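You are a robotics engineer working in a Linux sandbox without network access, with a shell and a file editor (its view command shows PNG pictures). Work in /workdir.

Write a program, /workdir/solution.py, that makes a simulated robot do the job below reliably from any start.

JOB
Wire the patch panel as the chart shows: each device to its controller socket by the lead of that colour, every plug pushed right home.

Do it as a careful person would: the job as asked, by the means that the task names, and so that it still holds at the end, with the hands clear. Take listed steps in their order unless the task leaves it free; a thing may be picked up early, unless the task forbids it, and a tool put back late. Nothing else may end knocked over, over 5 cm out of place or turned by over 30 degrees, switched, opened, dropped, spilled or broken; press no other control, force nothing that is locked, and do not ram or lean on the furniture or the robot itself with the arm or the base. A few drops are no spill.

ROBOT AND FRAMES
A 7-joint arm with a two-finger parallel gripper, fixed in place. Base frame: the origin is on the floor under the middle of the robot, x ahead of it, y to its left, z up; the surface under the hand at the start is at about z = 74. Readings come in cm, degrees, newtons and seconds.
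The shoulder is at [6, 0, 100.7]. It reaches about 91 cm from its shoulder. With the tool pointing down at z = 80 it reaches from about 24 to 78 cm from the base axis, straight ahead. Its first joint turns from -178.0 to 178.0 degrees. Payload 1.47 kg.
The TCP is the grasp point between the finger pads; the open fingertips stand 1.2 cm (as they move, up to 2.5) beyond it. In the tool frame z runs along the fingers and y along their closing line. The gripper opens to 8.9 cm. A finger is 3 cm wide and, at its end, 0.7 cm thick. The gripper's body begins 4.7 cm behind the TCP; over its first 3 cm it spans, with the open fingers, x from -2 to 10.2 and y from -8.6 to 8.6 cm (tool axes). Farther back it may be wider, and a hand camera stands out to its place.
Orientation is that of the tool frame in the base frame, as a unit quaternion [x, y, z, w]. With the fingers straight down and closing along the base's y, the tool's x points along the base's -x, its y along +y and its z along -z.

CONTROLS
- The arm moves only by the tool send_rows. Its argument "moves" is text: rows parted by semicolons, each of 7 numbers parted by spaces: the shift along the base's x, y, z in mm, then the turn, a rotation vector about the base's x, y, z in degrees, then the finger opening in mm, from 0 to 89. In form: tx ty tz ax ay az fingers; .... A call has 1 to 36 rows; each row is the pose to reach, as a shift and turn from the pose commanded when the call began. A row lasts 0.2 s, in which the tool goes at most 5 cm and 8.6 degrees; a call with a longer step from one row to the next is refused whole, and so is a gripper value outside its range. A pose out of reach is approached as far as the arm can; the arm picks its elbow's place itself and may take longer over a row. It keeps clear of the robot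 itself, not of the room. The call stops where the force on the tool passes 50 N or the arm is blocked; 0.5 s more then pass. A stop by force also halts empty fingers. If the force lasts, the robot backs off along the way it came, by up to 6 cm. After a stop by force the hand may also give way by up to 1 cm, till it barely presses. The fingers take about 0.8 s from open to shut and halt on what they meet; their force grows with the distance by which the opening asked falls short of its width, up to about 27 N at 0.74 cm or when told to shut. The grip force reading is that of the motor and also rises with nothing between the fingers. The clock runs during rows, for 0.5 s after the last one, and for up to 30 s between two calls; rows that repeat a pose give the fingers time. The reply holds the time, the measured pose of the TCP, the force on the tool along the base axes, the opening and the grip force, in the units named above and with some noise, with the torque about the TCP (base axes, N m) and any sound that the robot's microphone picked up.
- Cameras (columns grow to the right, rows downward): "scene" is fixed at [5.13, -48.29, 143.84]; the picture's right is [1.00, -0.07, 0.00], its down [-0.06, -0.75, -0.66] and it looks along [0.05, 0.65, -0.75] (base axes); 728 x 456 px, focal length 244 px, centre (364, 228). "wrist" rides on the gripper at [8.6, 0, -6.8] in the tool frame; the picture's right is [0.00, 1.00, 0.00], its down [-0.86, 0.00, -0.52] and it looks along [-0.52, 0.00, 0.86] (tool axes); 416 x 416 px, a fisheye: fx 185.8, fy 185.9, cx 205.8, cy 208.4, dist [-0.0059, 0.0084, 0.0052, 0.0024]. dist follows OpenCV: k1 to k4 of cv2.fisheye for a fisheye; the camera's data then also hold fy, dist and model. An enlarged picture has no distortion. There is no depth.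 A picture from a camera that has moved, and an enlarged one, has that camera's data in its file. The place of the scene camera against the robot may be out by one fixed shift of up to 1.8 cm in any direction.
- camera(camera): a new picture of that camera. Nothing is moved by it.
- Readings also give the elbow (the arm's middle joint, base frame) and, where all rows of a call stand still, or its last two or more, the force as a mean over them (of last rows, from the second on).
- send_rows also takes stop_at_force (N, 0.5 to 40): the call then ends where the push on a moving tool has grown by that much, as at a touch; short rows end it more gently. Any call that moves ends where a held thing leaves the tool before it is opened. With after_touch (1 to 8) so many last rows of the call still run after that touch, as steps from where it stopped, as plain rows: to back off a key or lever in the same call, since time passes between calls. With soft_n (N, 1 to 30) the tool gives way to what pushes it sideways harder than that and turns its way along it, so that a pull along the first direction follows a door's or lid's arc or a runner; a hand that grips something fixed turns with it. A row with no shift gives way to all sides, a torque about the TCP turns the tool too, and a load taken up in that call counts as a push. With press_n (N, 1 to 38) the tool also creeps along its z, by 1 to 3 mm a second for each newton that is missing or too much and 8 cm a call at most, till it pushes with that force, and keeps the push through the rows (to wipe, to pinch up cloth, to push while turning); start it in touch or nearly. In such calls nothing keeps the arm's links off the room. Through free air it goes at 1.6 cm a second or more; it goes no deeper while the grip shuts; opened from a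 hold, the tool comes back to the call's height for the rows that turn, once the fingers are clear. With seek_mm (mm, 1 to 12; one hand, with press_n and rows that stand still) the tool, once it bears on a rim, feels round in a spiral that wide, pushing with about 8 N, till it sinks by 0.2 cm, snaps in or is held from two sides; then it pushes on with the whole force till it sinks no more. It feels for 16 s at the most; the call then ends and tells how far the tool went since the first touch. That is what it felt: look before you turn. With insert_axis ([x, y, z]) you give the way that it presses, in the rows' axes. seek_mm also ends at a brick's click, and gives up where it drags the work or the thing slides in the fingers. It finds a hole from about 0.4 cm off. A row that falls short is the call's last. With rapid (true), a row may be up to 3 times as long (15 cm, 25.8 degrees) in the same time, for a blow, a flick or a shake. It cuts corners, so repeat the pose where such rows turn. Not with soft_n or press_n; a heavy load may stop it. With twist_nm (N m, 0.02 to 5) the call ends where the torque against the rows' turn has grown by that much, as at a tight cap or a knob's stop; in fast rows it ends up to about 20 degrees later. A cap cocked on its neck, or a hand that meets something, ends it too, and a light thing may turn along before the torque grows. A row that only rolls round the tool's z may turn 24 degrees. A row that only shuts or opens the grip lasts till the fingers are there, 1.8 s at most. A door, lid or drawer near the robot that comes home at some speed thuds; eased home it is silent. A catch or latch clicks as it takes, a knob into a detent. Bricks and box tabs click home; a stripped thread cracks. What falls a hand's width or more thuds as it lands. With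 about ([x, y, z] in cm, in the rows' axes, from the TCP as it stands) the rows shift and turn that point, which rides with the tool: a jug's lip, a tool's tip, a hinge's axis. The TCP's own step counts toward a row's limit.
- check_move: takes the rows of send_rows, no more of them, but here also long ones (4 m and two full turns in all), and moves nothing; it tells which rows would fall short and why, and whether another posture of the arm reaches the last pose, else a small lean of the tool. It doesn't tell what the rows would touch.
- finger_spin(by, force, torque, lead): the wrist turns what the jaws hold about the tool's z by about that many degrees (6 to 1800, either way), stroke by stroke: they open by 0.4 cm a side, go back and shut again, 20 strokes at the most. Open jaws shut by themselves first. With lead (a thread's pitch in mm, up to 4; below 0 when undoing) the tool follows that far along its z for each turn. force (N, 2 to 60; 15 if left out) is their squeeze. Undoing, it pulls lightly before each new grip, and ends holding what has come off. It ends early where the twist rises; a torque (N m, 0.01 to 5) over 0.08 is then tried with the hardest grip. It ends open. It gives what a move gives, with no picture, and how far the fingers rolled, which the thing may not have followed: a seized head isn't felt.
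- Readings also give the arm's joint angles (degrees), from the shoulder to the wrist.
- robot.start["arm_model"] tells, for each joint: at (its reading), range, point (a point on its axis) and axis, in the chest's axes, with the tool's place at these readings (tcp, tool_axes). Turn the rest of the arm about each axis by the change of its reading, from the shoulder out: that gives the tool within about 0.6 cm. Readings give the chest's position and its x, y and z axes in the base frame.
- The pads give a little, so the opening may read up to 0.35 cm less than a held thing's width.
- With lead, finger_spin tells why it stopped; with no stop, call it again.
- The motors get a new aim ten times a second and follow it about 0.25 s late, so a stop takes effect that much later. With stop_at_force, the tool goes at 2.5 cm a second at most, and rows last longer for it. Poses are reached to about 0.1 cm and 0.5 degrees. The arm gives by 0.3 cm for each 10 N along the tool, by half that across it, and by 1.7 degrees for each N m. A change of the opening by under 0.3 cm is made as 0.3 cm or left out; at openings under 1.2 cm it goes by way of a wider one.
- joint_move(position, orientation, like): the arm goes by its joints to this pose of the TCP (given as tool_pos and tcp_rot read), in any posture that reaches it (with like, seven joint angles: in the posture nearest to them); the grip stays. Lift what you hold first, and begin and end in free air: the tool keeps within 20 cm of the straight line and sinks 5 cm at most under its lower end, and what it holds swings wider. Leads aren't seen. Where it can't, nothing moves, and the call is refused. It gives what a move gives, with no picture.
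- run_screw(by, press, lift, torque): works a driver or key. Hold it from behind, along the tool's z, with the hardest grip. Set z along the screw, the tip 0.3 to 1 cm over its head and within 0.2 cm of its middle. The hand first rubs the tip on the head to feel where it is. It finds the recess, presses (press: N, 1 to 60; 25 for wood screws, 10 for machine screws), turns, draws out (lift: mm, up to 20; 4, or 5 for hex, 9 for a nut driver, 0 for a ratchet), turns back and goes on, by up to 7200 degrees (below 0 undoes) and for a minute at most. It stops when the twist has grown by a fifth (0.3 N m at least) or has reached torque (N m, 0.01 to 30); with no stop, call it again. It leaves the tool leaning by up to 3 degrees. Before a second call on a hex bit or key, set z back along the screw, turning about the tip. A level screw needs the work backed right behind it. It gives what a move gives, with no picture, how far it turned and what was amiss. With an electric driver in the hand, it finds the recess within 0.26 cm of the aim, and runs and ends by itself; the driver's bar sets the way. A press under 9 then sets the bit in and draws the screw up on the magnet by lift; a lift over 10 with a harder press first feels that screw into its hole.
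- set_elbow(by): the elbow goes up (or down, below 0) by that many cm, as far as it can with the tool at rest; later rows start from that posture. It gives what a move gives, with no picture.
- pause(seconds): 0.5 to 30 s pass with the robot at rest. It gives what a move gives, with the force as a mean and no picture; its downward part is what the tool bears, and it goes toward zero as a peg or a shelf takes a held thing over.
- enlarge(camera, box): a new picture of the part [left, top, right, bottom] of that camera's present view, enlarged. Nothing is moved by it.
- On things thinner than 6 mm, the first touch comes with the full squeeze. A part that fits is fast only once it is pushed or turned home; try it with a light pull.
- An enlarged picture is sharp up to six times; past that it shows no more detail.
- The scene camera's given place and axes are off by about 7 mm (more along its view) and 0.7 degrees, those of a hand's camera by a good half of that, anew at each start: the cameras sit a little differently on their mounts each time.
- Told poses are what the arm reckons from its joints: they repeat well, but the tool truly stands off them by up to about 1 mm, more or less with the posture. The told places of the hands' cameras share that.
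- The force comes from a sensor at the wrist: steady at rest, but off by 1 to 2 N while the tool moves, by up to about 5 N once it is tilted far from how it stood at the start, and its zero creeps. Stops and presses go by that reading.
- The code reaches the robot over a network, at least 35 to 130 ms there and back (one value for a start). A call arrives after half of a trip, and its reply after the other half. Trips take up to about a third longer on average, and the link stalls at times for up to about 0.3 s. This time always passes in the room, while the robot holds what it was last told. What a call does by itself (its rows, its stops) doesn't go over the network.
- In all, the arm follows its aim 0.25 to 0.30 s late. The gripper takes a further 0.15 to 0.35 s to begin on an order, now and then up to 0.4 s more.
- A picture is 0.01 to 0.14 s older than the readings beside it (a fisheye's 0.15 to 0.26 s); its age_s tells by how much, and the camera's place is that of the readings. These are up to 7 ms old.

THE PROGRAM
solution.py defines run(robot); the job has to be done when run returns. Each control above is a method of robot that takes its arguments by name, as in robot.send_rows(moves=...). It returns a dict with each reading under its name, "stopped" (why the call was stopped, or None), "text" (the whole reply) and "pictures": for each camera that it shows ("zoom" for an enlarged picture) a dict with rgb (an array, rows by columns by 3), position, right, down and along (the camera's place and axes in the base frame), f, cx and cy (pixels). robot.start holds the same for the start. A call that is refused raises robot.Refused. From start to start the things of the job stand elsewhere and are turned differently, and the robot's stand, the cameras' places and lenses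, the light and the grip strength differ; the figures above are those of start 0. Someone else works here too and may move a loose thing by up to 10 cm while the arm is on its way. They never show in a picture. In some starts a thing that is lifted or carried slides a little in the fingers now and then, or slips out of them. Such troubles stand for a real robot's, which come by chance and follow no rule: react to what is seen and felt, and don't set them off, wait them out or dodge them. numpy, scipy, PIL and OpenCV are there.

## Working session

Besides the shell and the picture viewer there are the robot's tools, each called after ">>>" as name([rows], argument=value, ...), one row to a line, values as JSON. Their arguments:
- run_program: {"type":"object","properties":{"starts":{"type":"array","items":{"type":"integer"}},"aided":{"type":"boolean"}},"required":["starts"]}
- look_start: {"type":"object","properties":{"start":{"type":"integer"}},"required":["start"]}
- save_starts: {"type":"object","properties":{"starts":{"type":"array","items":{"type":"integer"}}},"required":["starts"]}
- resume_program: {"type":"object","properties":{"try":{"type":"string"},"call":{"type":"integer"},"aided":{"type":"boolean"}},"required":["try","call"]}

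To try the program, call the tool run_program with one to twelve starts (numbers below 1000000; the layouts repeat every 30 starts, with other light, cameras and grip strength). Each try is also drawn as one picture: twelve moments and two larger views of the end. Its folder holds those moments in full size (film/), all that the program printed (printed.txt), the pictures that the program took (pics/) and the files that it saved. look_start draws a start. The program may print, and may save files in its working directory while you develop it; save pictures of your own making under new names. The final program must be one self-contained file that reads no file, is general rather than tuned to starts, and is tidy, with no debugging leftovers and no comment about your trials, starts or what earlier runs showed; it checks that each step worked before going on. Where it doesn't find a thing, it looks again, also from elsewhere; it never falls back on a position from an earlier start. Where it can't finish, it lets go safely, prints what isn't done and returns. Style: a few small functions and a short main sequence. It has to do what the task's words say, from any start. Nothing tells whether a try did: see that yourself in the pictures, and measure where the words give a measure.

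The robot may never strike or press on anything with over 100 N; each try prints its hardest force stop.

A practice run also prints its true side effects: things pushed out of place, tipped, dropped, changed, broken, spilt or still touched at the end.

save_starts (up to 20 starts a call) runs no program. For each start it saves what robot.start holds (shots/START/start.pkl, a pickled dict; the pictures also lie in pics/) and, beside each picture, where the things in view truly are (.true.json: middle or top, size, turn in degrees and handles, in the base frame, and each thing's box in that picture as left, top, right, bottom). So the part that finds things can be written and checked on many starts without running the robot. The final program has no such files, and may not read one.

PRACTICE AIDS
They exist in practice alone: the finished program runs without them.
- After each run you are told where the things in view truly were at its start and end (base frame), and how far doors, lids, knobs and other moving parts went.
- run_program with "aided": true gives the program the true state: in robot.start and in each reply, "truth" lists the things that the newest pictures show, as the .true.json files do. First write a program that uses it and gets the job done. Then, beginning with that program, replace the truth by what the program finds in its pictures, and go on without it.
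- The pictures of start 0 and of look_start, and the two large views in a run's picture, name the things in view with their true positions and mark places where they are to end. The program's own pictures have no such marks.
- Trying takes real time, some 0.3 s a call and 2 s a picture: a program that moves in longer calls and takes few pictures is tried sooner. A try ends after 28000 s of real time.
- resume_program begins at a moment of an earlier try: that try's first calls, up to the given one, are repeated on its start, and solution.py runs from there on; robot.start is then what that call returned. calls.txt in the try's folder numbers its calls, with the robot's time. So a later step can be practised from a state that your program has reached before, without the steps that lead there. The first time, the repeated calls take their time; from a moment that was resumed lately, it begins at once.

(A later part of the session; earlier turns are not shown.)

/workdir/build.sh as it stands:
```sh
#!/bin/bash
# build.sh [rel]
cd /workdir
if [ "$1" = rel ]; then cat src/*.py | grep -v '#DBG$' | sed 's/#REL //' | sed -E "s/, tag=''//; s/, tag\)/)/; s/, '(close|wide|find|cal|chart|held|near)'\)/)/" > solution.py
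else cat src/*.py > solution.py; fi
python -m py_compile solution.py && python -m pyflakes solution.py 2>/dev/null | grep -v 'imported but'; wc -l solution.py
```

```bash
cd /workdir && ./build.sh && wc -l solution.py && cat src/00_head.py src/10_arm.py src/20_view.py
```

```text
1241 solution.py
1241 solution.py
"""Wire the patch panel as its chart shows.

The plugs lie flat and the sockets face up.  Each lead is therefore laid out in front of the panel, and
each of its plugs is taken there with the hand nearly level, stood upright and pushed home.
Lengths are in cm and angles in degrees, in the base frame.
"""
import itertools
from collections import Counter
from dataclasses import dataclass

import cv2
import numpy as np
from scipy import ndimage
from scipy.optimize import least_squares, linear_sum_assignment
from scipy.spatial.transform import Rotation

TABLE = 74.0                                # height of the bench
CRUISE = 94.0                               # the empty hand travels this high, over plugs and cords
UP = np.array([0.0, 0.0, 1.0])
PITCH, ROW_GAP, PANEL_HEIGHT = 4.8, 7.0, 3.4
PANEL_FRONT, PANEL_BACK, PANEL_HALF = -4.9, 15.1, 16.1      # edges, from the controller row's middle
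RING = 0.925                                # radius of the ring printed round a socket
BARREL, RADIUS, PIN, SLEEVE = 2.8, 0.65, 1.4, 0.9           # a plug: pin, barrel, then the cord's sleeve
TETHER = 31.0                               # how far a plug may be taken from its plugged-in mate
FINGER_TIP, FINGER_HALF = 2.5, 1.5          # the shut fingers' end, beyond the TCP and to each side
LEVEL = 62.0                                # the hand's pitch for taking a lying plug so that it can be stood up
OPEN = 2.4                                  # the jaws' opening round a plug


class Stuck(Exception):
    """A step of the job did not work."""


# ---------------------------------------------------------------- geometry

def unit(v):
    return np.asarray(v, float) / np.linalg.norm(v)


def turn(axis, angle):
    return Rotation.from_euler(axis, angle, degrees=True).as_matrix()


def along(heading):
    return np.array([np.cos(np.radians(heading)), np.sin(np.radians(heading)), 0.0])


def bearing(v):
    return np.degrees(np.arctan2(v[1], v[0]))


def wrap(angle):
    return (angle + 180) % 360 - 180


def apart(a, b):
    """The distance between two places, seen from above."""
    return np.hypot(a[0] - b[0], a[1] - b[1])


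def at_height(point, z):
    return np.array([point[0], point[1], z])


def ramp(x, low, high):
    return np.clip((x - low) / (high - low), 0, 1)


def hand(heading, pitch=0.0, roll=0.0):
    """Tool axes: the camera's side faces `heading`, and the fingers swing towards it by `pitch`."""
    return turn("z", heading) @ turn("x", roll) @ turn("y", -pitch) @ np.diag([1.0, -1.0, -1.0])


def grid(centre, half, step, axes=np.eye(3)):
    """Points of a plane round `centre`: rows run along the first of the axes, columns along the second."""
    rows, columns = (np.arange(-round(h / step), round(h / step) + 1) * step for h in np.broadcast_to(half, 2))
    return centre + rows[:, None, None] * axes[:, 0] + columns[None, :, None] * axes[:, 1]


@dataclass
class Box:
    origin: np.ndarray
    axes: np.ndarray
    low: tuple
    high: tuple

    def holds(self, points, margin):
        local = (points - self.origin) @ self.axes
        return np.all((local > np.subtract(self.low, margin)) & (local < np.add(self.high, margin)), axis=-1)

    def hides(self, eye, points):
        """Whether the lines of sight from `eye` to `points` pass through the box."""
        start, rays = (eye - self.origin) @ self.axes, (points - eye) @ self.axes + 1e-9
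        first, second = (self.low - start) / rays, (self.high - start) / rays
        enter, leave = np.minimum(first, second).max(axis=-1), np.maximum(first, second).min(axis=-1)
        return (enter < leave) & (leave > 0) & (enter < 1.05)


def finger_shapes(opening):
    """Opposite corners, in the tool frame, of boxes that make up the fingers and the palm."""
    shapes, reach = [((-2.4, -5.2, -15), (2.4, 5.2, -4.6))], FINGER_TIP - 1.3 * (opening / 8.9) ** 2
    for side in (-1, 1):
        for width, end in ((0.75, reach), (1.4, reach - 0.9), (2.2, reach - 3.9), (5.0, reach - 5.4)):
            low, high = sorted(side * (opening / 2 + y) for y in (-0.05, width))
            shapes.append(((-1.55, low, -6), (1.55, high, end)))
    return shapes


HAND_SHAPES = [*finger_shapes(OPEN), ((7.5, -1.4, -10), (10.9, 1.4, -6.6)), ((-5.6, -1.6, -12), (-2, 1.6, -8.2)),
               ((-4, -5, -30), (4, 5, -14))]
HAND = np.array([point for low, high in HAND_SHAPES for point in itertools.product(
    *(np.linspace(a, b, int((b - a) / 1.8) + 2) for a, b in zip(low, high)))])


import pickle, time, os  #DBG
np.set_printoptions(precision=2, suppress=True, linewidth=200, legacy='1.25')  #DBG
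def log(*a):  #DBG
    line = ' '.join(str(np.round(float(x), 2)) if isinstance(x, (float, np.floating)) else f'<{x.colour} {x.centre} {bearing(x.axis):.0f} {x.score:.2f}>' if hasattr(x, 'axis') else str(x) for x in a)  #DBG
    if os.environ.get('ECHO'): print(line)  #DBG
    elif 'ECHO' not in os.environ: open('log.txt', 'a').write(line + '\n')  #DBG
# ---------------------------------------------------------------- the arm

class Arm:
    """The robot's moves in absolute poses, and a model of its joints to choose postures with."""

    def __init__(self, robot, obstacles):
        self.robot, self.obstacles = robot, obstacles
        self.note(robot.start)
        self.opening = min(self.width, 8.9)
        model, chest = robot.start["arm_model"], np.array(robot.start["chest axes"]).T
        self.home = np.radians(model["at"]), self.place, self.axes
        self.limits = np.radians(model["range"]).T
        self.pivots = np.array(model["point"]) @ chest.T + robot.start["chest position"]
        self.hinges = np.array([unit(chest @ axis) for axis in model["axis"]])

    def note(self, reply):
        self.reply, self.width = reply, reply["gripper_width"]
        self.place = np.array(reply["tool_pos"], float)
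        self.axes = Rotation.from_quat(reply["tcp_rot"]).as_matrix()
        log('   .', reply['clock'], self.place, reply['force'], self.width, reply['gripper_force'], np.round(reply['joint angles']).astype(int), (reply['stopped'] or '')[11:70], reply.get('heard') or '')  #DBG
        return reply

    @property
    def heading(self):
        return bearing(np.cross(UP, self.axes[:, 1]))

    def facing(self, point):
        return bearing(point - self.pivots[0])

    def forward(self, joints):
        """The tool's place and axes, and each joint's pivot and hinge."""
        rotation, shift, pivots, hinges = np.eye(3), np.zeros(3), [], []
        steps = Rotation.from_rotvec(self.hinges * (joints - self.home[0])[:, None]).as_matrix()
        for step, pivot, hinge in zip(steps, self.pivots, self.hinges):
            pivots.append(rotation @ pivot + shift)
            hinges.append(rotation @ hinge)
            shift, rotation = shift + rotation @ (pivot - step @ pivot), rotation @ step
        return rotation @ self.home[1] + shift, rotation @ self.home[2], np.array(pivots), np.array(hinges)

    def posture(self, place, axes):
        """Joint angles in radians for a pose, with the elbow up and no joint near its end, or None."""
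        low, high = self.limits
        roll = wrap(self.facing(place) - bearing(np.cross(UP, axes[:, 1])))
        joints = np.clip(np.radians([self.facing(place), 15, 0, 100, 0, 65, roll]), low + 0.2, high - 0.2)
        for count in range(70):
            tcp, tool, pivots, hinges = self.forward(joints)
            error = np.r_[(place - tcp) / 30, Rotation.from_matrix(axes @ tool.T).as_rotvec()]
            jacobian = np.vstack([np.cross(hinges, tcp - pivots).T / 30, hinges.T])
            inverse = jacobian.T @ np.linalg.inv(jacobian @ jacobian.T + 1e-3 * np.eye(6))
            wish = np.maximum(low + 0.4 - joints, 0) - np.maximum(joints - high + 0.4, 0)
            wish[2] -= 0.4 * joints[2]
            change = inverse @ error + (wish - inverse @ jacobian @ wish) * (count < 40)
            joints = np.clip(joints + change / max(1, np.abs(change).max() / 0.4), low + 0.1, high - 0.1)
            if np.abs(change).max() < 3e-4:
                break
        return joints if np.linalg.norm(error) < 3e-3 and abs(joints[2]) < 1.1 and joints[3] > 0.55 else None

    def clear(self, place, axes, margin=0.3):
        points = place + HAND @ axes.T
        return not any(box.holds(points, margin).any() for box in self.obstacles)

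    def overhead(self, place, axes):
        """The nearest place at travelling height over a pose, and the posture there; None if there is none."""
        for back in (0, 4, 8, 12):
            above = at_height(place, max(place[2], CRUISE)) - along(self.facing(place)) * back
            joints = self.posture(above, axes) if self.clear(above, axes, 2) else None
            if joints is not None:
                return above, joints
        return None

    def reaches(self, place, axes):
        return self.clear(place, axes) and self.posture(place, axes) is not None and self.overhead(place, axes) is not None

    def leaning(self, place, heading, pitch):
        """A pose in free air with this pitch, or with as much of it as the arm can manage there."""
        tilts = (hand(heading, pitch * share) for share in (1, 0.75, 0.5, 0.25))
        return place, next((axes for axes in tilts if self.posture(place, axes) is not None), hand(heading))

    def send(self, shifts, twists, **options):
        moves = [[*10 * shift, *twist, 10 * self.opening] for shift, twist in zip(shifts, twists)]
        text = "; ".join(" ".join(f"{value:.2f}" for value in move) for move in moves)
        try:
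            return self.note(self.robot.send_rows(moves=text, **options))["stopped"]
        except self.robot.Refused as refusal:
            log('REFUSED', refusal)  #DBG
            self.swing(self.place + UP, self.axes, np.radians(self.reply["joint angles"]))
            raise Stuck("a move was refused") from refusal

    def follow(self, poses, step=4.0, rest=0, **options):
        """Go through (place, axes) poses in straight lines; returns why the robot stopped, or None."""
        rows, (place, axes) = [], (self.place, self.axes)
        for goal, goal_axes in poses:
            twist = Rotation.from_matrix(goal_axes @ axes.T).as_rotvec()
            count = int(max(np.linalg.norm(goal - place) / step, np.degrees(np.linalg.norm(twist)) / 8)) + 1
            for share in np.arange(1, count + 1) / count:
                rows.append((place + (goal - place) * share, Rotation.from_rotvec(twist * share).as_matrix() @ axes))
            place, axes = goal, goal_axes
        rows += rows[-1:] * rest
        for first in range(0, len(rows), 20):
            places, turns = (np.array(column) for column in zip(*rows[first:first + 20]))
            if self.send(places - self.place, Rotation.from_matrix(turns @ self.axes.T).as_rotvec(degrees=True), **options):
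                return self.reply["stopped"]
        return None

    def go(self, place, axes=None, **options):
        return self.follow([(np.asarray(place, float), self.axes if axes is None else axes)], **options)

    def feel(self, place, axes=None, force=2.5):
        """Go slowly to a pose; returns whether something was touched on the way."""
        return bool(self.go(place, axes, step=0.3, stop_at_force=force))

    def strain(self, step, count):
        """Push the held plug up or down in steps, giving way to side loads; yields the load after each step."""
        rest, start, sent, load = np.array(self.reply["force"]), self.place, np.zeros(3), np.zeros(3)
        try:
            for _ in range(count):
                shift = np.array([*np.clip(0.03 * load[:2], -0.12, 0.12), step])
                if self.send([shift] * 3, np.zeros((3, 3))):
                    return
                sent, load = sent + shift, self.reply["force"] - rest
                yield load[2]
        finally:
            if not self.reply["stopped"]:
                self.send([self.place - start - sent] * 2, np.zeros((2, 3)))

    def grip(self, opening):
        if abs(opening - self.opening) > 0.05:
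            self.opening = opening
            self.go(self.place, rest=2)

    def holding(self):
        return self.opening == 0 and self.width > 0.12

    def rise(self):
        if self.place[2] < CRUISE - 0.5:
            above = self.overhead(self.place, self.axes)
            self.follow([(self.place + UP * min(5, CRUISE - self.place[2]), self.axes),
                         (above[0] if above else at_height(self.place, CRUISE), self.axes)])

    def swing(self, place, axes, joints):
        """Go to a pose by the joints; returns whether the robot did."""
        try:
            self.note(self.robot.joint_move(position=place.tolist(), like=np.degrees(joints).tolist(),
                                            orientation=Rotation.from_matrix(axes).as_quat().tolist()))
        except self.robot.Refused as refusal:  #DBG
            log('REFUSED', refusal)  #DBG
        #REL except self.robot.Refused:
            return False
        return np.linalg.norm(self.place - place) < 1

    def withdraw(self):
        """Take the hand to a place near the robot from which it gets anywhere."""
        self.rise()
        place, axes = np.array([42.0, 0.0, CRUISE + 10]), hand(0)
        return self.swing(place, axes, self.posture(place, axes))

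    def fly(self, place, axes):
        """Take the empty hand to a pose by way of a safe height, in the posture chosen for it."""
        goal = self.overhead(place, axes)
        if goal is None:
            raise Stuck("a place is out of reach")
        self.rise()
        above, joints = goal
        way = np.linspace(np.radians(self.reply["joint angles"]), joints, 12)[1:-1]
        if not (all(self.clear(*self.forward(on)[:2], 3) for on in way) and self.swing(above, axes, joints)):
            if not (self.withdraw() and self.swing(above, axes, joints)):
                raise Stuck("the arm found no way to a place")
        if self.follow([(at_height(place, max(place[2], CRUISE - 8)), axes), (place, axes)], rest=1):
            raise Stuck("the arm was stopped on its way")


# ---------------------------------------------------------------- pictures

class View:
    """A picture with its camera's geometry; `mount` corrects the camera's told place and axes."""

    def __init__(self, picture, mount=np.zeros(6), fingers=()):
        self.picture, self.fingers = picture, fingers
        self.rgb = np.asarray(picture["rgb"], np.float32)
        told = np.column_stack([picture["right"], picture["down"], picture["along"]])
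        self.origin = np.asarray(picture["position"]) + told @ mount[:3]
        self.axes = told @ Rotation.from_rotvec(mount[3:], degrees=True).as_matrix()
        self.focal = np.array([picture["f"], picture.get("fy", picture["f"])])
        self.centre = np.array([picture["cx"], picture["cy"]]) - 0.5

    def project(self, points):
        local = (np.asarray(points, float) - self.origin) @ self.axes
        side, depth = local[..., :2], local[..., 2:]
        if self.picture.get("dist") is None:
            return self.centre + self.focal * side / np.maximum(depth, 1e-3)
        reach = np.linalg.norm(side, axis=-1, keepdims=True) + 1e-9
        angle = np.arctan2(reach, depth)
        return self.centre + self.focal * side / reach * angle * np.polyval([*self.picture["dist"][::-1], 1], angle ** 2)

    def sample(self, points):
        """The colours seen at a grid of points, NaN outside the picture."""
        return cv2.remap(self.rgb, np.float32(self.project(points)), None, cv2.INTER_LINEAR, borderValue=(np.nan,) * 3)

    def hidden(self, points, boxes):
        return np.any([np.zeros(points.shape[:-1], bool), *(box.hides(self.origin, points) for box in boxes)], axis=0)


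def log_grey(rgb):
    return np.log(rgb.mean(axis=-1) + 8)


def chroma(rgb):
    """Log red and log blue against green."""
    logs = np.log(rgb + 8)
    return logs[..., [0, 2]] - logs[..., 1:2]


def blurred(image, size):
    return cv2.GaussianBlur(np.float32(image), (0, 0), size)


def shifted(image, offset):
    return cv2.warpAffine(image, np.float32([[1, 0, -offset[1]], [0, 1, -offset[0]]]), image.shape[::-1])


def disc(width):
    return cv2.getStructuringElement(cv2.MORPH_ELLIPSE, (round(width) | 1,) * 2)
```

```bash
cd /workdir && cat src/50_bench.py src/60_lay.py
```

```text
# ---------------------------------------------------------------- looking at the bench

class Bench:
    """The arm, its hand camera, and what has been learned about the bench."""

    def __init__(self, robot):
        self.fixed, self.obstacles = [], []
        self.robot, self.arm = robot, Arm(robot, self.obstacles)
        self.lens = robot.start["pictures"]["wrist"]
        lens = View(self.lens)
        self.eye = (lens.origin - self.arm.place) @ self.arm.axes, self.arm.axes.T @ lens.axes
        self.mount = np.zeros(6)
        self.panel = self.white = self.wood = None
        self.chart = {}         # colour: (controller socket, device socket)
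        self.wired = set()      # the sockets that have their plug
        self.scans = []         # the newest wide views of the bench
        self.held = None        # the colour of the lead last taken, and the hand's pitch at which it lies flat
        self.headings = {}      # socket: the heading of the hand that put its plug in
        self.tail = None        # about where the mate of the last plug was left
        self.failed_at = []     # places at which taking a plug led to nothing
        self.setbacks = 0       # how many tries in a row have failed
        self.random = np.random.default_rng(0)
        self.count = 0  #DBG

    def chance(self):
        """A random cost that grows with the setbacks, so that a failed choice is not made again and again."""
        return self.random.random() * (0.3 + self.setbacks)

    def update(self, *boxes):
        """Add fixed obstacles, and count the plugs that stand in the panel among them."""
        self.fixed += boxes
        standing = (Box(self.panel.socket(*s), np.eye(3), (-0.7, -0.7, 0), (0.7, 0.7, BARREL + SLEEVE)) for s in self.wired)
        self.obstacles[:] = [*self.fixed, *standing]

    def anchor(self, colour):
        """Where the lead's one plugged-in end is, or None."""
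        return next((self.panel.socket(*s) for s in self.chart[colour] if s in self.wired), None)

    def look(self, centre, radius, tag=''):
        """An enlarged picture of the ball round `centre`."""
        arm = self.arm
        origin, axes = arm.place + arm.axes @ self.eye[0], arm.axes @ self.eye[1]
        lens = View({**self.lens, "position": origin, **dict(zip(("right", "down", "along"), axes.T))})
        half = min(lens.focal[0] * np.arctan(radius / np.linalg.norm(centre - origin)), 150)
        middle = np.clip(lens.project(centre), 45 + half, len(lens.rgb) - 45 - half)
        box = [int(value) for value in (*(middle - half), *(middle + half))]
        reply = self.robot.enlarge(camera="wrist", box=box)  #DBG
        picture = reply["pictures"]["zoom"]  #DBG
        self.count += 1; log('  pic', self.count, tag, box)  #DBG
        pickle.dump(dict(tag=tag, pic=picture, tool=(arm.place, arm.axes, arm.width), mount=self.mount, centre=centre, radius=radius, panel=self.panel and (self.panel.origin, self.panel.yaw), white=self.white, wood=self.wood, wired=set(self.wired), boxes=[vars(b) for b in self.obstacles], truth=reply.get('truth'), clock=arm.reply['clock']), open(f'v{self.count:03d}_{tag}.pkl', 'wb'))  #DBG
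        #REL picture = self.robot.enlarge(camera="wrist", box=box)["pictures"]["zoom"]
        return View(picture, self.mount, [Box(arm.place, arm.axes, *shape) for shape in finger_shapes(arm.width)])

    def patch(self, centre, radius, tag=''):
        """A picture of the bench round `centre`, in the plane of the lying plugs' axes."""
        centre = at_height(centre, TABLE + RADIUS)
        return Patch(self.look(centre, radius, tag), grid(centre, radius * 1.15, max(0.06, radius / 170)), self)

    def hover(self, point, height, heading=None):
        """Put the camera about `height` over a point, as near straight above it as the arm reaches."""
        facing = self.arm.facing(point)
        for pitch, back in ((15, 0), (15, 5), (25, 10), (35, 16), (45, 24), (10, -6), (0, -12)):
            axes = hand(facing if heading is None else heading, pitch)
            place = at_height(point, TABLE + height) - axes @ self.eye[0] - along(facing) * back
            if self.arm.reaches(place, axes):
                return self.arm.fly(place, axes)
        raise Stuck("there is no view of a place")

    def scan(self, centre, radius=24):
        self.hover(centre, 1.45 * radius)
        self.scans = [self.patch(centre, radius, 'wide'), *self.scans[:2]]
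        return self.scans[0]

    def survey_panel(self):
        """Find the panel, and use its sockets to calibrate the hand camera and its colours; returns views of it."""
        for side in (0, 20, -20):
            around = np.array([52.0, side, TABLE])
            self.hover(around, 36)
            panel = spot_panel(self.look(around, 30, 'find'), around)
            if panel is None:
                continue
            middle, pictures = panel.point(ROW_GAP / 2, 0), []
            for heading, pitch, back, left, up in ((0, 20, -10, 0, 22), (-75, 15, -6, 8, 18), (75, 15, -6, -8, 18),
                                                   (-80, 60, 0, 16, 15), (-120, -15, -4, -8, 15)):
                self.arm.fly(panel.point(back, left, up), hand(panel.yaw + heading, pitch))
                pictures.append(self.look(middle, 15, 'cal').picture)
            fit = fit_panel(pictures, panel, self.mount)
            if fit is not None:
                self.panel, self.mount = fit
                self.update(*self.panel.boxes())
                views, axes = [View(picture, self.mount) for picture in pictures], turn("z", self.panel.yaw)
                strip = lambda *at: np.nanmedian(views[0].sample(grid(self.panel.point(*at), (0.6, 14), 0.2, axes)), (0, 1))
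                self.white, self.wood = chroma(strip(ROW_GAP + 2, 0)), chroma(strip(PANEL_FRONT - 3, 0, -PANEL_HEIGHT))
                log('colours', self.white, self.wood)  #DBG
                return views
        raise Stuck("the panel was not found")

    def survey_chart(self, panel_views):
        """Find the chart behind the panel and read it."""
        for side in (0, 10, -10):
            self.arm.fly(self.panel.point(0, side, 25), hand(self.panel.yaw, 58))
            found = self.panel.point(PANEL_BACK + 5, side, -PANEL_HEIGHT), self.panel.yaw
            for radius in (38, 24):
                if found is not None:
                    axes = chart_axes(found[1])
                    middle = found[0] - axes[:, 0] * 12
                    view = self.look(middle, radius, 'chart')
                    found = spot_chart(Patch(view, grid(middle, (20, radius), radius / 200, axes), self))
            self.chart = found and read_chart(view, *found, self.panel, panel_views, self.white) or {}
            log('chart at', found, self.chart)  #DBG
            if self.chart:
                corners = (-CHART_HEIGHT - 0.5, -CHART_HALF - 0.7, -15), (0.5, CHART_HALF + 0.7, 0.5)
                return self.update(Box(found[0], chart_axes(found[1]), *corners))
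        raise Stuck("the chart could not be read")


# ---------------------------------------------------------------- laying leads out

HANG = TABLE + 36.5                         # a lead that is held this high hangs clear of the others
TILTS = sorted(itertools.product((0, -12, 12, -24, 24, -34, 34), (0, -10, 10)), key=lambda t: abs(t[0]) + 1.5 * abs(t[1]))


def find_again(bench, thing, radius):
    """Take a closer look at a plug or a piece of cord; returns it with the picture."""
    patch = bench.patch(thing.centre, radius, 'close')
    if isinstance(thing, Cord):
        found = spot_cord(patch, thing.colour, thing.centre, radius / 2)
    else:
        found = min(spot_plugs(patch, thing.colour), key=lambda plug: apart(plug.centre, thing.centre), default=None)
        found = found and fit_plug(found, patch)
    log('again', thing, '->', found)  #DBG
    if found is None:
        raise Stuck(f"the {thing.colour} lead is not where it was")
    return found, patch


def pinch_pose(point, heading, pitch, roll):
    """The pose in which the fingertips stand on the bench on both sides of something that lies at `point`."""
    axes = hand(heading, pitch, roll)
    drop = np.abs(axes[2]) @ [FINGER_HALF, OPEN / 2 + 0.7, FINGER_TIP]
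    middle = point + along(heading) * np.sign(pitch) * ramp(abs(pitch), 12, 30)
    return middle + axes[:, 2] * (TABLE + drop - middle[2]) / axes[2, 2], axes


def pinch_angles(arm, thing, swing=0, near=None):
    """The hand's heading, pitch and roll for taking a thing from above and then turning it by `swing`."""
    wrist = lambda heading: wrap(arm.facing(thing.centre) - heading)
    headings = sorted((thing.heading, thing.heading + 180), key=lambda h: max(abs(wrist(h)), abs(wrist(h) - swing)))
    if near is not None:
        headings = [near + wrap(2 * (thing.heading - near)) / 2]
    for heading, (pitch, roll) in itertools.product(headings, TILTS):
        if abs(wrist(heading)) < 165 and arm.reaches(*pinch_pose(thing.centre, heading, pitch, roll)):
            return heading, pitch, roll
    raise Stuck(f"the {thing.colour} lead is out of reach")


def pinch(bench, thing, swing):
    """Take a lying plug or piece of cord from above; returns it as it lay."""
    arm = bench.arm
    arm.grip(1.4 if isinstance(thing, Cord) else OPEN - 0.3)
    angles = pinch_angles(arm, thing, swing)
    for move, height, radius in ((arm.fly, 10, 7), (arm.go, 3.2, 4)):
        place, axes = pinch_pose(thing.centre, *angles)
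        move(place - axes[:, 2] * height, axes)
        thing, patch = find_again(bench, thing, radius)
        angles = pinch_angles(arm, thing, swing, near=arm.heading)
    shifts = np.array([0] if isinstance(thing, Cord) else [0, 0.5, -0.5, 1.0, -1.0, 1.5])
    points = thing.centre + shifts[:, None] * thing.axis
    crowded = crowding(patch, points, thing.heading)
    blocked = [not arm.clear(*pinch_pose(point, *angles)) for point in points]
    log('pinch', np.round(angles), crowded)  #DBG
    place, axes = pinch_pose(points[np.argmin(crowded + 0.02 * np.abs(shifts) + blocked)], *angles)
    arm.go(place - axes[:, 2] * 2.2, axes)
    arm.feel(place + axes[:, 2] * 0.4)
    log('pinch touch', arm.place - place)  #DBG
    if arm.place[2] > place[2] + 0.7:
        raise Stuck(f"the fingers found no room beside the {thing.colour} lead")
    arm.go(arm.place + UP * 0.08)
    arm.grip(0)
    if not 0.12 < arm.width < 2 * RADIUS + 0.25:
        arm.grip(OPEN)
        raise Stuck(f"the fingers did not get the {thing.colour} lead alone")
    bench.held = thing.colour, angles[1]
    return thing


def level_pose(centre, heading):
    """The pose for taking a lying plug by the rear of its barrel, so that the fingers stay over the panel later."""
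    axes = hand(heading, LEVEL)
    corner = at_height(centre, TABLE) - along(heading) * 0.7
    return corner - axes @ [-FINGER_HALF, 0, FINGER_TIP], axes


def level_heading(arm, centre, heading, skews=(0, -6, 6, -12, 12)):
    """A heading close to this one at which the level hand gets to a plug, or None."""
    for skew in skews:
        pose = level_pose(centre, heading + skew)
        joints = arm.posture(*pose) if arm.clear(*pose, 0.5) else None
        if joints is not None and joints[5] > 0.5 and abs(joints[4]) < 2 and arm.overhead(*pose) is not None:
            return wrap(heading + skew)
    return None


def tail_place(bench, spot, heading):
    """Where the other end of a loose lead is put, for the held one to lie at `spot` with this heading."""
    return np.array([bench.panel.origin[0] + PANEL_FRONT - 17, spot[1] - np.sign(heading) * 32, spot[2]])


def free_place(bench, colour, start, sides=(-1, 1)):
    """A place in front of the panel and a heading, at which a plug will lie well for the level hand."""
    panel, anchor, options = bench.panel, bench.anchor(colour), []
    others = [(patch, patch.others(colour) + patch.strange * patch.seen) for patch in bench.scans]

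    def clutter(point):
        return max((patch.mean(image, point, 0, *[np.arange(-4, 4.1, 0.25)] * 2) for patch, image in others), default=0)

    for back, left, side in itertools.product((10, 13, 16), range(-36, 37, 3), sides):
        spot = at_height(panel.point(PANEL_FRONT - back, left), TABLE + RADIUS)
        if anchor is None:
            heading, tail = side * 112, tail_place(bench, spot, side)
            beyond = side * (spot - panel.socket(*bench.chart[colour][0]))[1]
            cost = 30 * clutter(tail) + 20 * clutter((tail + spot) / 2) + apart(tail, start) / 30 + abs(beyond - 14) / 8
        elif side * (spot - anchor)[1] > 0 and TETHER - 7 < apart(spot, anchor) < TETHER:
            heading = side * np.clip(abs(bearing(spot - anchor)) - 10, 100, 125)
            cost = apart(spot, start) / 20 + (TETHER - apart(spot, anchor)) / 8
        else:
            continue
        options.append((cost + 80 * clutter(spot) + abs(back - 13) / 12 + bench.chance(), spot, heading))
    options.sort(key=lambda option: option[0])
    for slack in (20, 8):
        for cost, spot, heading in options[:25]:
            if all(level_heading(bench.arm, spot, heading + change, (0,)) is not None for change in (-slack, slack)):
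                log('place', spot, heading, cost, slack)  #DBG
                return spot, heading
    return options[0][1:]


def within_tether(point, anchor):
    """The nearest place to `point` to which a lead reaches from its plugged-in end."""
    if anchor is None or apart(point, anchor) < TETHER - 2:
        return point
    return at_height(anchor + (point - anchor) * (TETHER - 2) / apart(point, anchor), point[2])


def put_down(bench, spot, heading, swing, by_way_of=()):
    """Carry the held end of a lead to `spot`, turning it by `swing`, so that its cord trails straight behind it."""
    arm, (colour, pitch) = bench.arm, bench.held
    anchor, first = bench.anchor(colour), arm.heading
    if anchor is None:
        tail = at_height(tail_place(bench, spot, heading), HANG)
        stops = [tail + (at_height(spot, HANG) - tail) * share for share in (0.05, 0.3)]
    else:
        stops = [within_tether(np.array([spot[0], y, TABLE + 12]), anchor) for y in (arm.place[1], spot[1])]
    way = [(within_tether(arm.place - arm.axes[:, 2] * 7, anchor), arm.axes), *by_way_of]
    way += [arm.leaning(stop, first + swing * share, pitch) for stop, share in zip(stops, (0.5, 1))]
    if arm.follow([*way, (at_height(spot, TABLE + 7), hand(first + swing, pitch))], step=3.2) or not arm.holding():
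        raise Stuck(f"the {colour} lead did not stay in the hand")
    arm.feel(at_height(spot, TABLE + 2))
    arm.grip(OPEN)
    arm.go(arm.place + UP * 10, rest=1)


def lay_out(bench, thing):
    """Move a lead, by a plug or its cord, to the free bench before the panel; returns the plug that lies there."""
    arm, anchor = bench.arm, bench.anchor(thing.colour)
    spot, heading = free_place(bench, thing.colour, thing.centre)
    orbit = 0 if anchor is None else bearing(spot - anchor) % 360 - bearing(thing.centre - anchor) % 360
    needed = lambda lying: orbit + wrap(heading - lying.heading - orbit)
    travel = arm.facing(spot) - arm.facing(thing.centre)
    thing = pinch(bench, thing, needed(thing) - travel)
    wrist = wrap(arm.facing(thing.centre) - arm.heading) + travel
    put_down(bench, spot, heading, wrist - np.clip(wrist - needed(thing), -155, 155))
    laid = find_again(bench, Plug(spot, along(heading), thing.colour), 7)
    log('laid', wrap(laid[0].heading - heading), apart(laid[0].centre, spot))  #DBG
    return laid


def lay_back(bench):
    """Lift what the hand holds off the panel and lay it out on the bench again."""
    arm, (colour, pitch) = bench.arm, bench.held
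    spot, heading = free_place(bench, colour, arm.place, [np.sign(arm.heading)])
    height = HANG + 9 if bench.anchor(colour) is None else TABLE + 19
    high = at_height((arm.place + spot) / 2, height)
    put_down(bench, spot, heading, heading - arm.heading, [arm.leaning(high, arm.heading, min(pitch, 40))])
```

```bash
cd /workdir && cat src/65_plug_in.py src/70_main.py src/90_debug.py; cat build.sh lg.sh
```

```text
# ---------------------------------------------------------------- plugging in

def ready(bench, plug, patch):
    """The heading at which the level hand can take a plug just where it lies, or None."""
    crowded = crowding(patch, plug.centre, plug.heading, RADIUS + 0.35, np.linspace(-2.2, 0.4, 9))
    heading = level_heading(bench.arm, plug.centre, plug.heading) if crowded < 0.08 + 0.02 * bench.setbacks else None
    log('ready', plug, crowded, heading)  #DBG
    return heading


def take_level(bench, plug, heading):
    """Take a lying plug, straight and by the right part, with the level hand; returns its tip in the tool frame."""
    arm = bench.arm
    arm.grip(OPEN)
    place, axes = level_pose(plug.centre, heading)
    arm.fly(place + UP * 3.5, axes)
    for _ in range(3):
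        plug, patch = find_again(bench, plug, 4.5)
        heading = ready(bench, plug, patch)
        if heading is None:
            break
        place, axes = level_pose(plug.centre, heading)
        arm.go(place + UP * 2, axes)
        arm.feel(place - UP * 0.3)
        log('level touch', arm.place - place)  #DBG
        if arm.place[2] < place[2] + 0.2:
            arm.go(at_height(place, arm.place[2] + 0.06), axes)
            arm.grip(0)
            bench.held = plug.colour, LEVEL
            held = fit_plug(Plug(plug.centre, along(heading), plug.colour), bench.patch(plug.centre, 3.3, 'held'))
            ahead, aside, _ = (held.centre - plug.centre) @ turn("z", heading)
            log('held', arm.width, ahead, aside, wrap(held.heading - heading), held.score)  #DBG
            if abs(arm.width - 2 * RADIUS) < 0.1 and abs(ahead) < 0.3 and abs(wrap(held.heading - heading)) < 6:
                return (plug.centre + along(heading) * (ahead + BARREL / 2 + PIN) - arm.place) @ arm.axes
            arm.grip(OPEN)
        arm.go(arm.place + UP * 3.5, rest=1)
    raise Stuck(f"the {plug.colour} plug could not be taken straight")


def stand_up(bench, colour, socket, tip):
    """Lift the held plug, turn its pin down and bring it over its socket.

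    A lead's first plug comes in low from the front, which leaves its mate on the bench.  The second comes
    from high up behind the socket, which lays the slack of the cord there and not under the plug.
    """
    arm, anchor, target = bench.arm, bench.anchor(colour), bench.panel.socket(*socket)
    tip_at = lambda point, axes: (point - axes @ tip, axes)
    if anchor is None:
        upright = hand(np.sign(arm.heading) * 118, LEVEL - 90)
        way = [(arm.place + UP * 7, arm.axes), tip_at(target + [-10, 0, 3.5], upright), tip_at(target + UP * 1.8, upright)]
        stopped = arm.follow(way, step=3)
    else:
        heading = np.copysign(130, (target - anchor)[1]) * (-1) ** (bench.setbacks // 2)
        behind, upright = -along(heading), hand(heading, LEVEL - 90)
        lift = [(within_tether(arm.place + UP * 10, anchor), arm.axes),
                arm.leaning(anchor + [-9, 0, 18], 0.4 * (arm.heading + heading), 20)]
        sweep = [(anchor + behind * 12 + UP * 23, hand(0.7 * heading))]
        drop = [tip_at(target + behind * 9 + UP * 9, hand(heading, -15)), tip_at(target + UP * 5.5, upright)]
        stopped = arm.follow(lift, step=3) or arm.follow(sweep, step=1, stop_at_force=5) or arm.follow(drop, step=3)
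    if stopped or not arm.holding():
        raise Stuck(f"the {colour} plug did not get to its socket")


def wipe(arm, target, tip, sense):
    """Circle the pin outwards just over the panel, to push away a cord that lies at a socket."""
    angles = np.arange(0, 721, 40)
    circle = [target + along(sense * angle) * min(0.3 + angle / 200, 1.9) + UP * 0.15 for angle in angles]
    arm.follow([(point - arm.axes @ tip, arm.axes) for point in (*circle, target + UP * 0.3)], step=1, stop_at_force=5)


def push_home(arm, target, tip):
    """Push the held plug down at `target`; returns whether its pin went into a hole, and whether it went home."""
    depth = lambda: (target - arm.place - arm.axes @ tip)[2]
    arm.go(at_height(target - arm.axes @ tip, arm.place[2]))
    arm.feel(target - UP * 1.0 - arm.axes @ tip, force=2)
    eased, snapped, trace = depth(), False, []
    for load in arm.strain(-0.2, 20):
        trace.append(f'{depth():.2f}:{load:.0f}' + '*' * ("snap" in str(arm.reply.get("heard"))))  #DBG
        snapped = snapped or "snap" in str(arm.reply.get("heard"))
        eased = depth() if load < 8 and not snapped else eased
        if load > (11 if snapped else 19 if depth() > 0.5 else 6):
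            break
    log('SEAT', snapped, depth() - eased, *trace)  #DBG
    return depth() > 0.5, snapped and depth() > eased + 0.4


def draw_out(arm, target, tip):
    """Lift the held plug until its pin is clear of the socket."""
    clear = target[2] + 0.4 - (arm.axes @ tip)[2]
    for _ in arm.strain(0.3, 12):
        if arm.place[2] > clear:
            break
    arm.go(at_height(arm.place, max(arm.place[2], clear)))


def leave_panel(arm):
    """Let go and back away, without taking a cord along."""
    arm.grip(OPEN)
    start, back = arm.place - arm.axes[:, 2] * 3.5, -along(arm.heading)
    for aside in (0, 0, 2.5, 5, -3):
        clear = start + back * aside
        if not arm.follow([(clear, arm.axes), (at_height(clear, CRUISE), arm.axes)], step=0.5, stop_at_force=3.5):
            return
        log('SNAG', aside, arm.place - start)  #DBG


def plug_in(bench, colour, socket, tip):
    """Put the held plug into its socket and push it home."""
    arm, target = bench.arm, bench.panel.socket(*socket)
    stand_up(bench, colour, socket, tip)
    arm.feel(target + UP * 1.0 - arm.axes @ tip, force=4)
    ring, share = find_ring(bench.look(target + UP, 3.0, 'near'), target, socket[0], 0.3)
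    log('ring', socket, ring - target, share)  #DBG
    target = ring if share > 0.8 else target
    offsets, wipes = [(0, 0), (0.25, 0), (-0.25, 0), (0, 0.2), (0, -0.2), (0.5, 0), (-0.5, 0)], 0
    while offsets and wipes < 3 and arm.holding():
        entered, home = push_home(arm, target + turn("z", arm.heading) @ [*offsets[0], 0], tip)
        if home:
            bench.wired.add(socket)
            bench.headings[socket] = arm.heading
            bench.update()
            return leave_panel(arm)
        bench.look(target + UP, 3.5, 'miss')  #DBG
        draw_out(arm, target, tip)
        if entered or wipes == 0:
            wipe(arm, target, tip, (-1) ** wipes)
            bench.look(target + UP, 3.5, 'wiped')  #DBG
            wipes += 1
        else:
            offsets.pop(0)
    raise Stuck(f"the {colour} plug did not go home")


def unplug(bench, colour, socket):
    """Draw a plug out of its socket and lay its lead out afresh."""
    arm, target = bench.arm, bench.panel.socket(*socket)
    axes, (place, level) = hand(bench.headings[socket], LEVEL - 90), level_pose(UP * (TABLE + RADIUS), 0)
    tip = ([BARREL / 2 + PIN, 0, TABLE + RADIUS] - place) @ level
    grasp = target - UP * PIN - axes @ tip
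    bench.wired.discard(socket)
    bench.update()
    arm.grip(OPEN)
    arm.fly(grasp - axes[:, 2] * 6, axes)
    arm.feel(grasp, force=5)
    arm.grip(0)
    log('UNPLUG', socket, arm.place - grasp, arm.width)  #DBG
    if arm.holding():
        bench.held = colour, LEVEL
        draw_out(arm, target, tip)
    if not arm.holding():
        raise Stuck(f"the {colour} plug could not be drawn out")
    lay_back(bench)


# ---------------------------------------------------------------- the job

def zones(panel):
    """Places to look at: before the panel, left and right of it, and then farther out."""
    left = panel.origin[1]
    near = [panel.point(-14, 0), (55, (left + 72) / 2), (55, (left - 72) / 2)]
    return [at_height(point, TABLE) for point in (*near, (38, 38), (38, -38), (66, 45), (66, -45))]


def effort(bench, patches, patch, plug):
    """How unpromising it is to go on with this plug now."""
    crowded = min(crowding(patch, plug.centre + np.outer([0, 0.8, -0.8], plug.axis), plug.heading))
    strange = patch.mean(patch.strange, plug.centre, 0, *[np.linspace(-3, 3, 9)] * 2)
    buried = any(covered(other, plug.colour) for other in patches)
    outer = abs(bench.chart[plug.colour][1][1] - 2.5)       # cords come to lie over the devices next to their own
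    distance = apart(plug.centre, bench.panel.point(-16, 0))
    failed = sum(apart(plug.centre, place) < 2 for place in bench.failed_at)
    log('  effort', plug, crowded, strange, buried, distance, failed)  #DBG
    return 12 * crowded + 40 * strange + 1.5 * buried + 0.5 * outer + 10 * (1 - plug.score) + distance / 25 + 3 * failed


def in_reach(arm, thing):
    try:
        return bool(pinch_angles(arm, thing))
    except Stuck:
        return False


def choose_plug(bench, colours):
    """The loose plug of these colours that is best to go on with, and its picture; failing that a piece of cord."""
    anchor, places, patches, seen = bench.anchor(colours[0]), zones(bench.panel), [], []
    if anchor is not None:
        places = [anchor + [-14, np.clip((bench.tail - anchor)[1], -14, 14), 0], *sorted(places[:3], key=lambda p: apart(p, anchor))]
    for place in places:
        patches.append(bench.scan(place))
        seen += [(plug, patches[-1]) for colour in colours for plug in spot_plugs(patches[-1], colour)
                 if anchor is None or apart(plug.centre, anchor) < TETHER + 14]
        if anchor is not None or len(patches) >= 3:
            costs = [effort(bench, patches, patch, plug) for plug, patch in seen]
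            for n in np.argsort(costs):
                if costs[n] < (7 if len(patches) < len(places) else 11) and in_reach(bench.arm, seen[n][0]):
                    return seen[n]
    for patch, colour in itertools.product(patches, colours if anchor is None else ()):
        cord = spot_cord(patch, colour, patch.points.mean(axis=(0, 1)), 30)
        if cord and effort(bench, patches, patch, cord) < 11 and in_reach(bench.arm, cord):
            return cord, patch
    return None, None


def wire_one(bench):
    """Put one more plug home: the mate of the last one, or else the first of another lead."""
    ends = {colour: [s for s in sockets if s in bench.wired] for colour, sockets in bench.chart.items()}
    begun = [colour for colour in ends if len(ends[colour]) == 1][:1]
    plug, patch = choose_plug(bench, begun or [colour for colour in ends if not ends[colour]])
    if begun and (plug is None or ends[begun[0]][0][0] == 1 or bench.setbacks % 5 == 4):
        unplug(bench, begun[0], ends[begun[0]][0])
        raise Stuck(f"the {begun[0]} lead has to be begun again")
    if plug is None:
        raise Stuck("no plug could be found to take")
    socket = bench.chart[plug.colour][len(begun)]
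    log('PLUG', plug, socket)  #DBG
    heading = ready(bench, plug, patch) if begun or plug.centre[0] < bench.panel.origin[0] - 12 and bench.setbacks % 2 else None
    bench.failed_at.append(plug.centre)
    for _ in range(2):
        if heading is None:
            plug, patch = lay_out(bench, plug)
            heading = ready(bench, plug, patch)
            bench.failed_at[-1] = plug.centre
    if heading is None:
        raise Stuck(f"the {plug.colour} plug would not lie well")
    bench.tail = plug.centre - along(heading) * 30
    tip = take_level(bench, plug, heading)
    bench.failed_at.pop()
    plug_in(bench, plug.colour, socket, tip)


def let_go(bench):
    """Put away what the hand still holds, and take the hand up."""
    arm = bench.arm
    if arm.holding():
        try:
            lay_back(bench)
        except Stuck:
            if arm.holding():
                arm.feel(at_height(arm.place, TABLE + 2))
    leave_panel(arm) if arm.place[2] < TABLE + 10 else arm.grip(OPEN)


def run(robot):
    bench = Bench(robot)
    pickle.dump(robot.start, open('start.pkl', 'wb'))  #DBG
    try:
        bench.survey_chart(bench.survey_panel())
        for _ in range(36):
            if len(bench.wired) == len(SOCKETS):
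                break
            try:
                wire_one(bench)
                bench.setbacks = 0
                debug_scene(bench, 'ok')  #DBG
            except Stuck as trouble:
                log('STUCK', trouble)  #DBG
                debug_scene(bench, 'fail')  #DBG
                bench.setbacks += 1
                let_go(bench)
            if bench.arm.reply['clock'] > 1500 or bench.setbacks > 6: break  #DBG
        debug_end(bench)  #DBG
        bench.arm.withdraw()
    except Stuck as trouble:
        print("Stopped:", trouble)
    print('wired', len(bench.wired))  #DBG
def debug_scene(b,tag):  #DBG
    v=View(b.robot.start['pictures']['scene']); c=b.panel.point(-5,0,2); uv=v.project(c); r=v.focal[0]*32/np.linalg.norm(c-v.origin)  #DBG
    rep=b.robot.enlarge(camera='scene',box=[int(max(0,uv[0]-r)),int(max(0,uv[1]-r*.75)),int(min(728,uv[0]+r)),int(min(456,uv[1]+r*.75))]); b.count+=1  #DBG
    pickle.dump(dict(pic=rep['pictures']['zoom']),open(f'v{b.count:03d}_s{tag}.pkl','wb'))  #DBG
    log('scene',b.count,tag,[t['centre'] for t in rep.get('truth',[]) if t['name']=='plug' and t['centre'][2]>77])  #DBG
def debug_end(b):  #DBG
    for h,p,at in ((0,15,(-6,0,20)),(-90,30,(0,12,14)),(90,30,(0,-12,14)),(-40,50,(-10,10,13)),(40,50,(-10,-10,13))):  #DBG
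        try: b.arm.fly(b.panel.point(*at),hand(h,p)); b.look(b.panel.point(3.5,0,1),16,'end')  #DBG
        except Stuck as e: log('end view',e)  #DBG
#!/bin/bash
# build.sh [rel]
cd /workdir
if [ "$1" = rel ]; then cat src/*.py | grep -v '#DBG$' | sed 's/#REL //' | sed -E "s/, tag=''//; s/, tag\)/)/; s/, '(close|wide|find|cal|chart|held|near)'\)/)/" > solution.py
else cat src/*.py > solution.py; fi
python -m py_compile solution.py && python -m pyflakes solution.py 2>/dev/null | grep -v 'imported but'; wc -l solution.py
#!/bin/bash
# lg.sh run : condensed log with clock
awk '/^   \./{t=$2; next} /^  pic/{p=$2; next} /^  effort/{next} /^again/{next} /^(scene|fit|colours|chart|level touch|pinch touch|first touch)/{next} {sub(/stopped in row.*/,""); gsub(/ 74.65/,""); gsub(/  +/," "); gsub(/0000000+[0-9]*|9999999+[0-9]*/,""); printf "%s p%s %s\n", int(t), p, substr($0,1,110)}' runs/$1/log.txt
```

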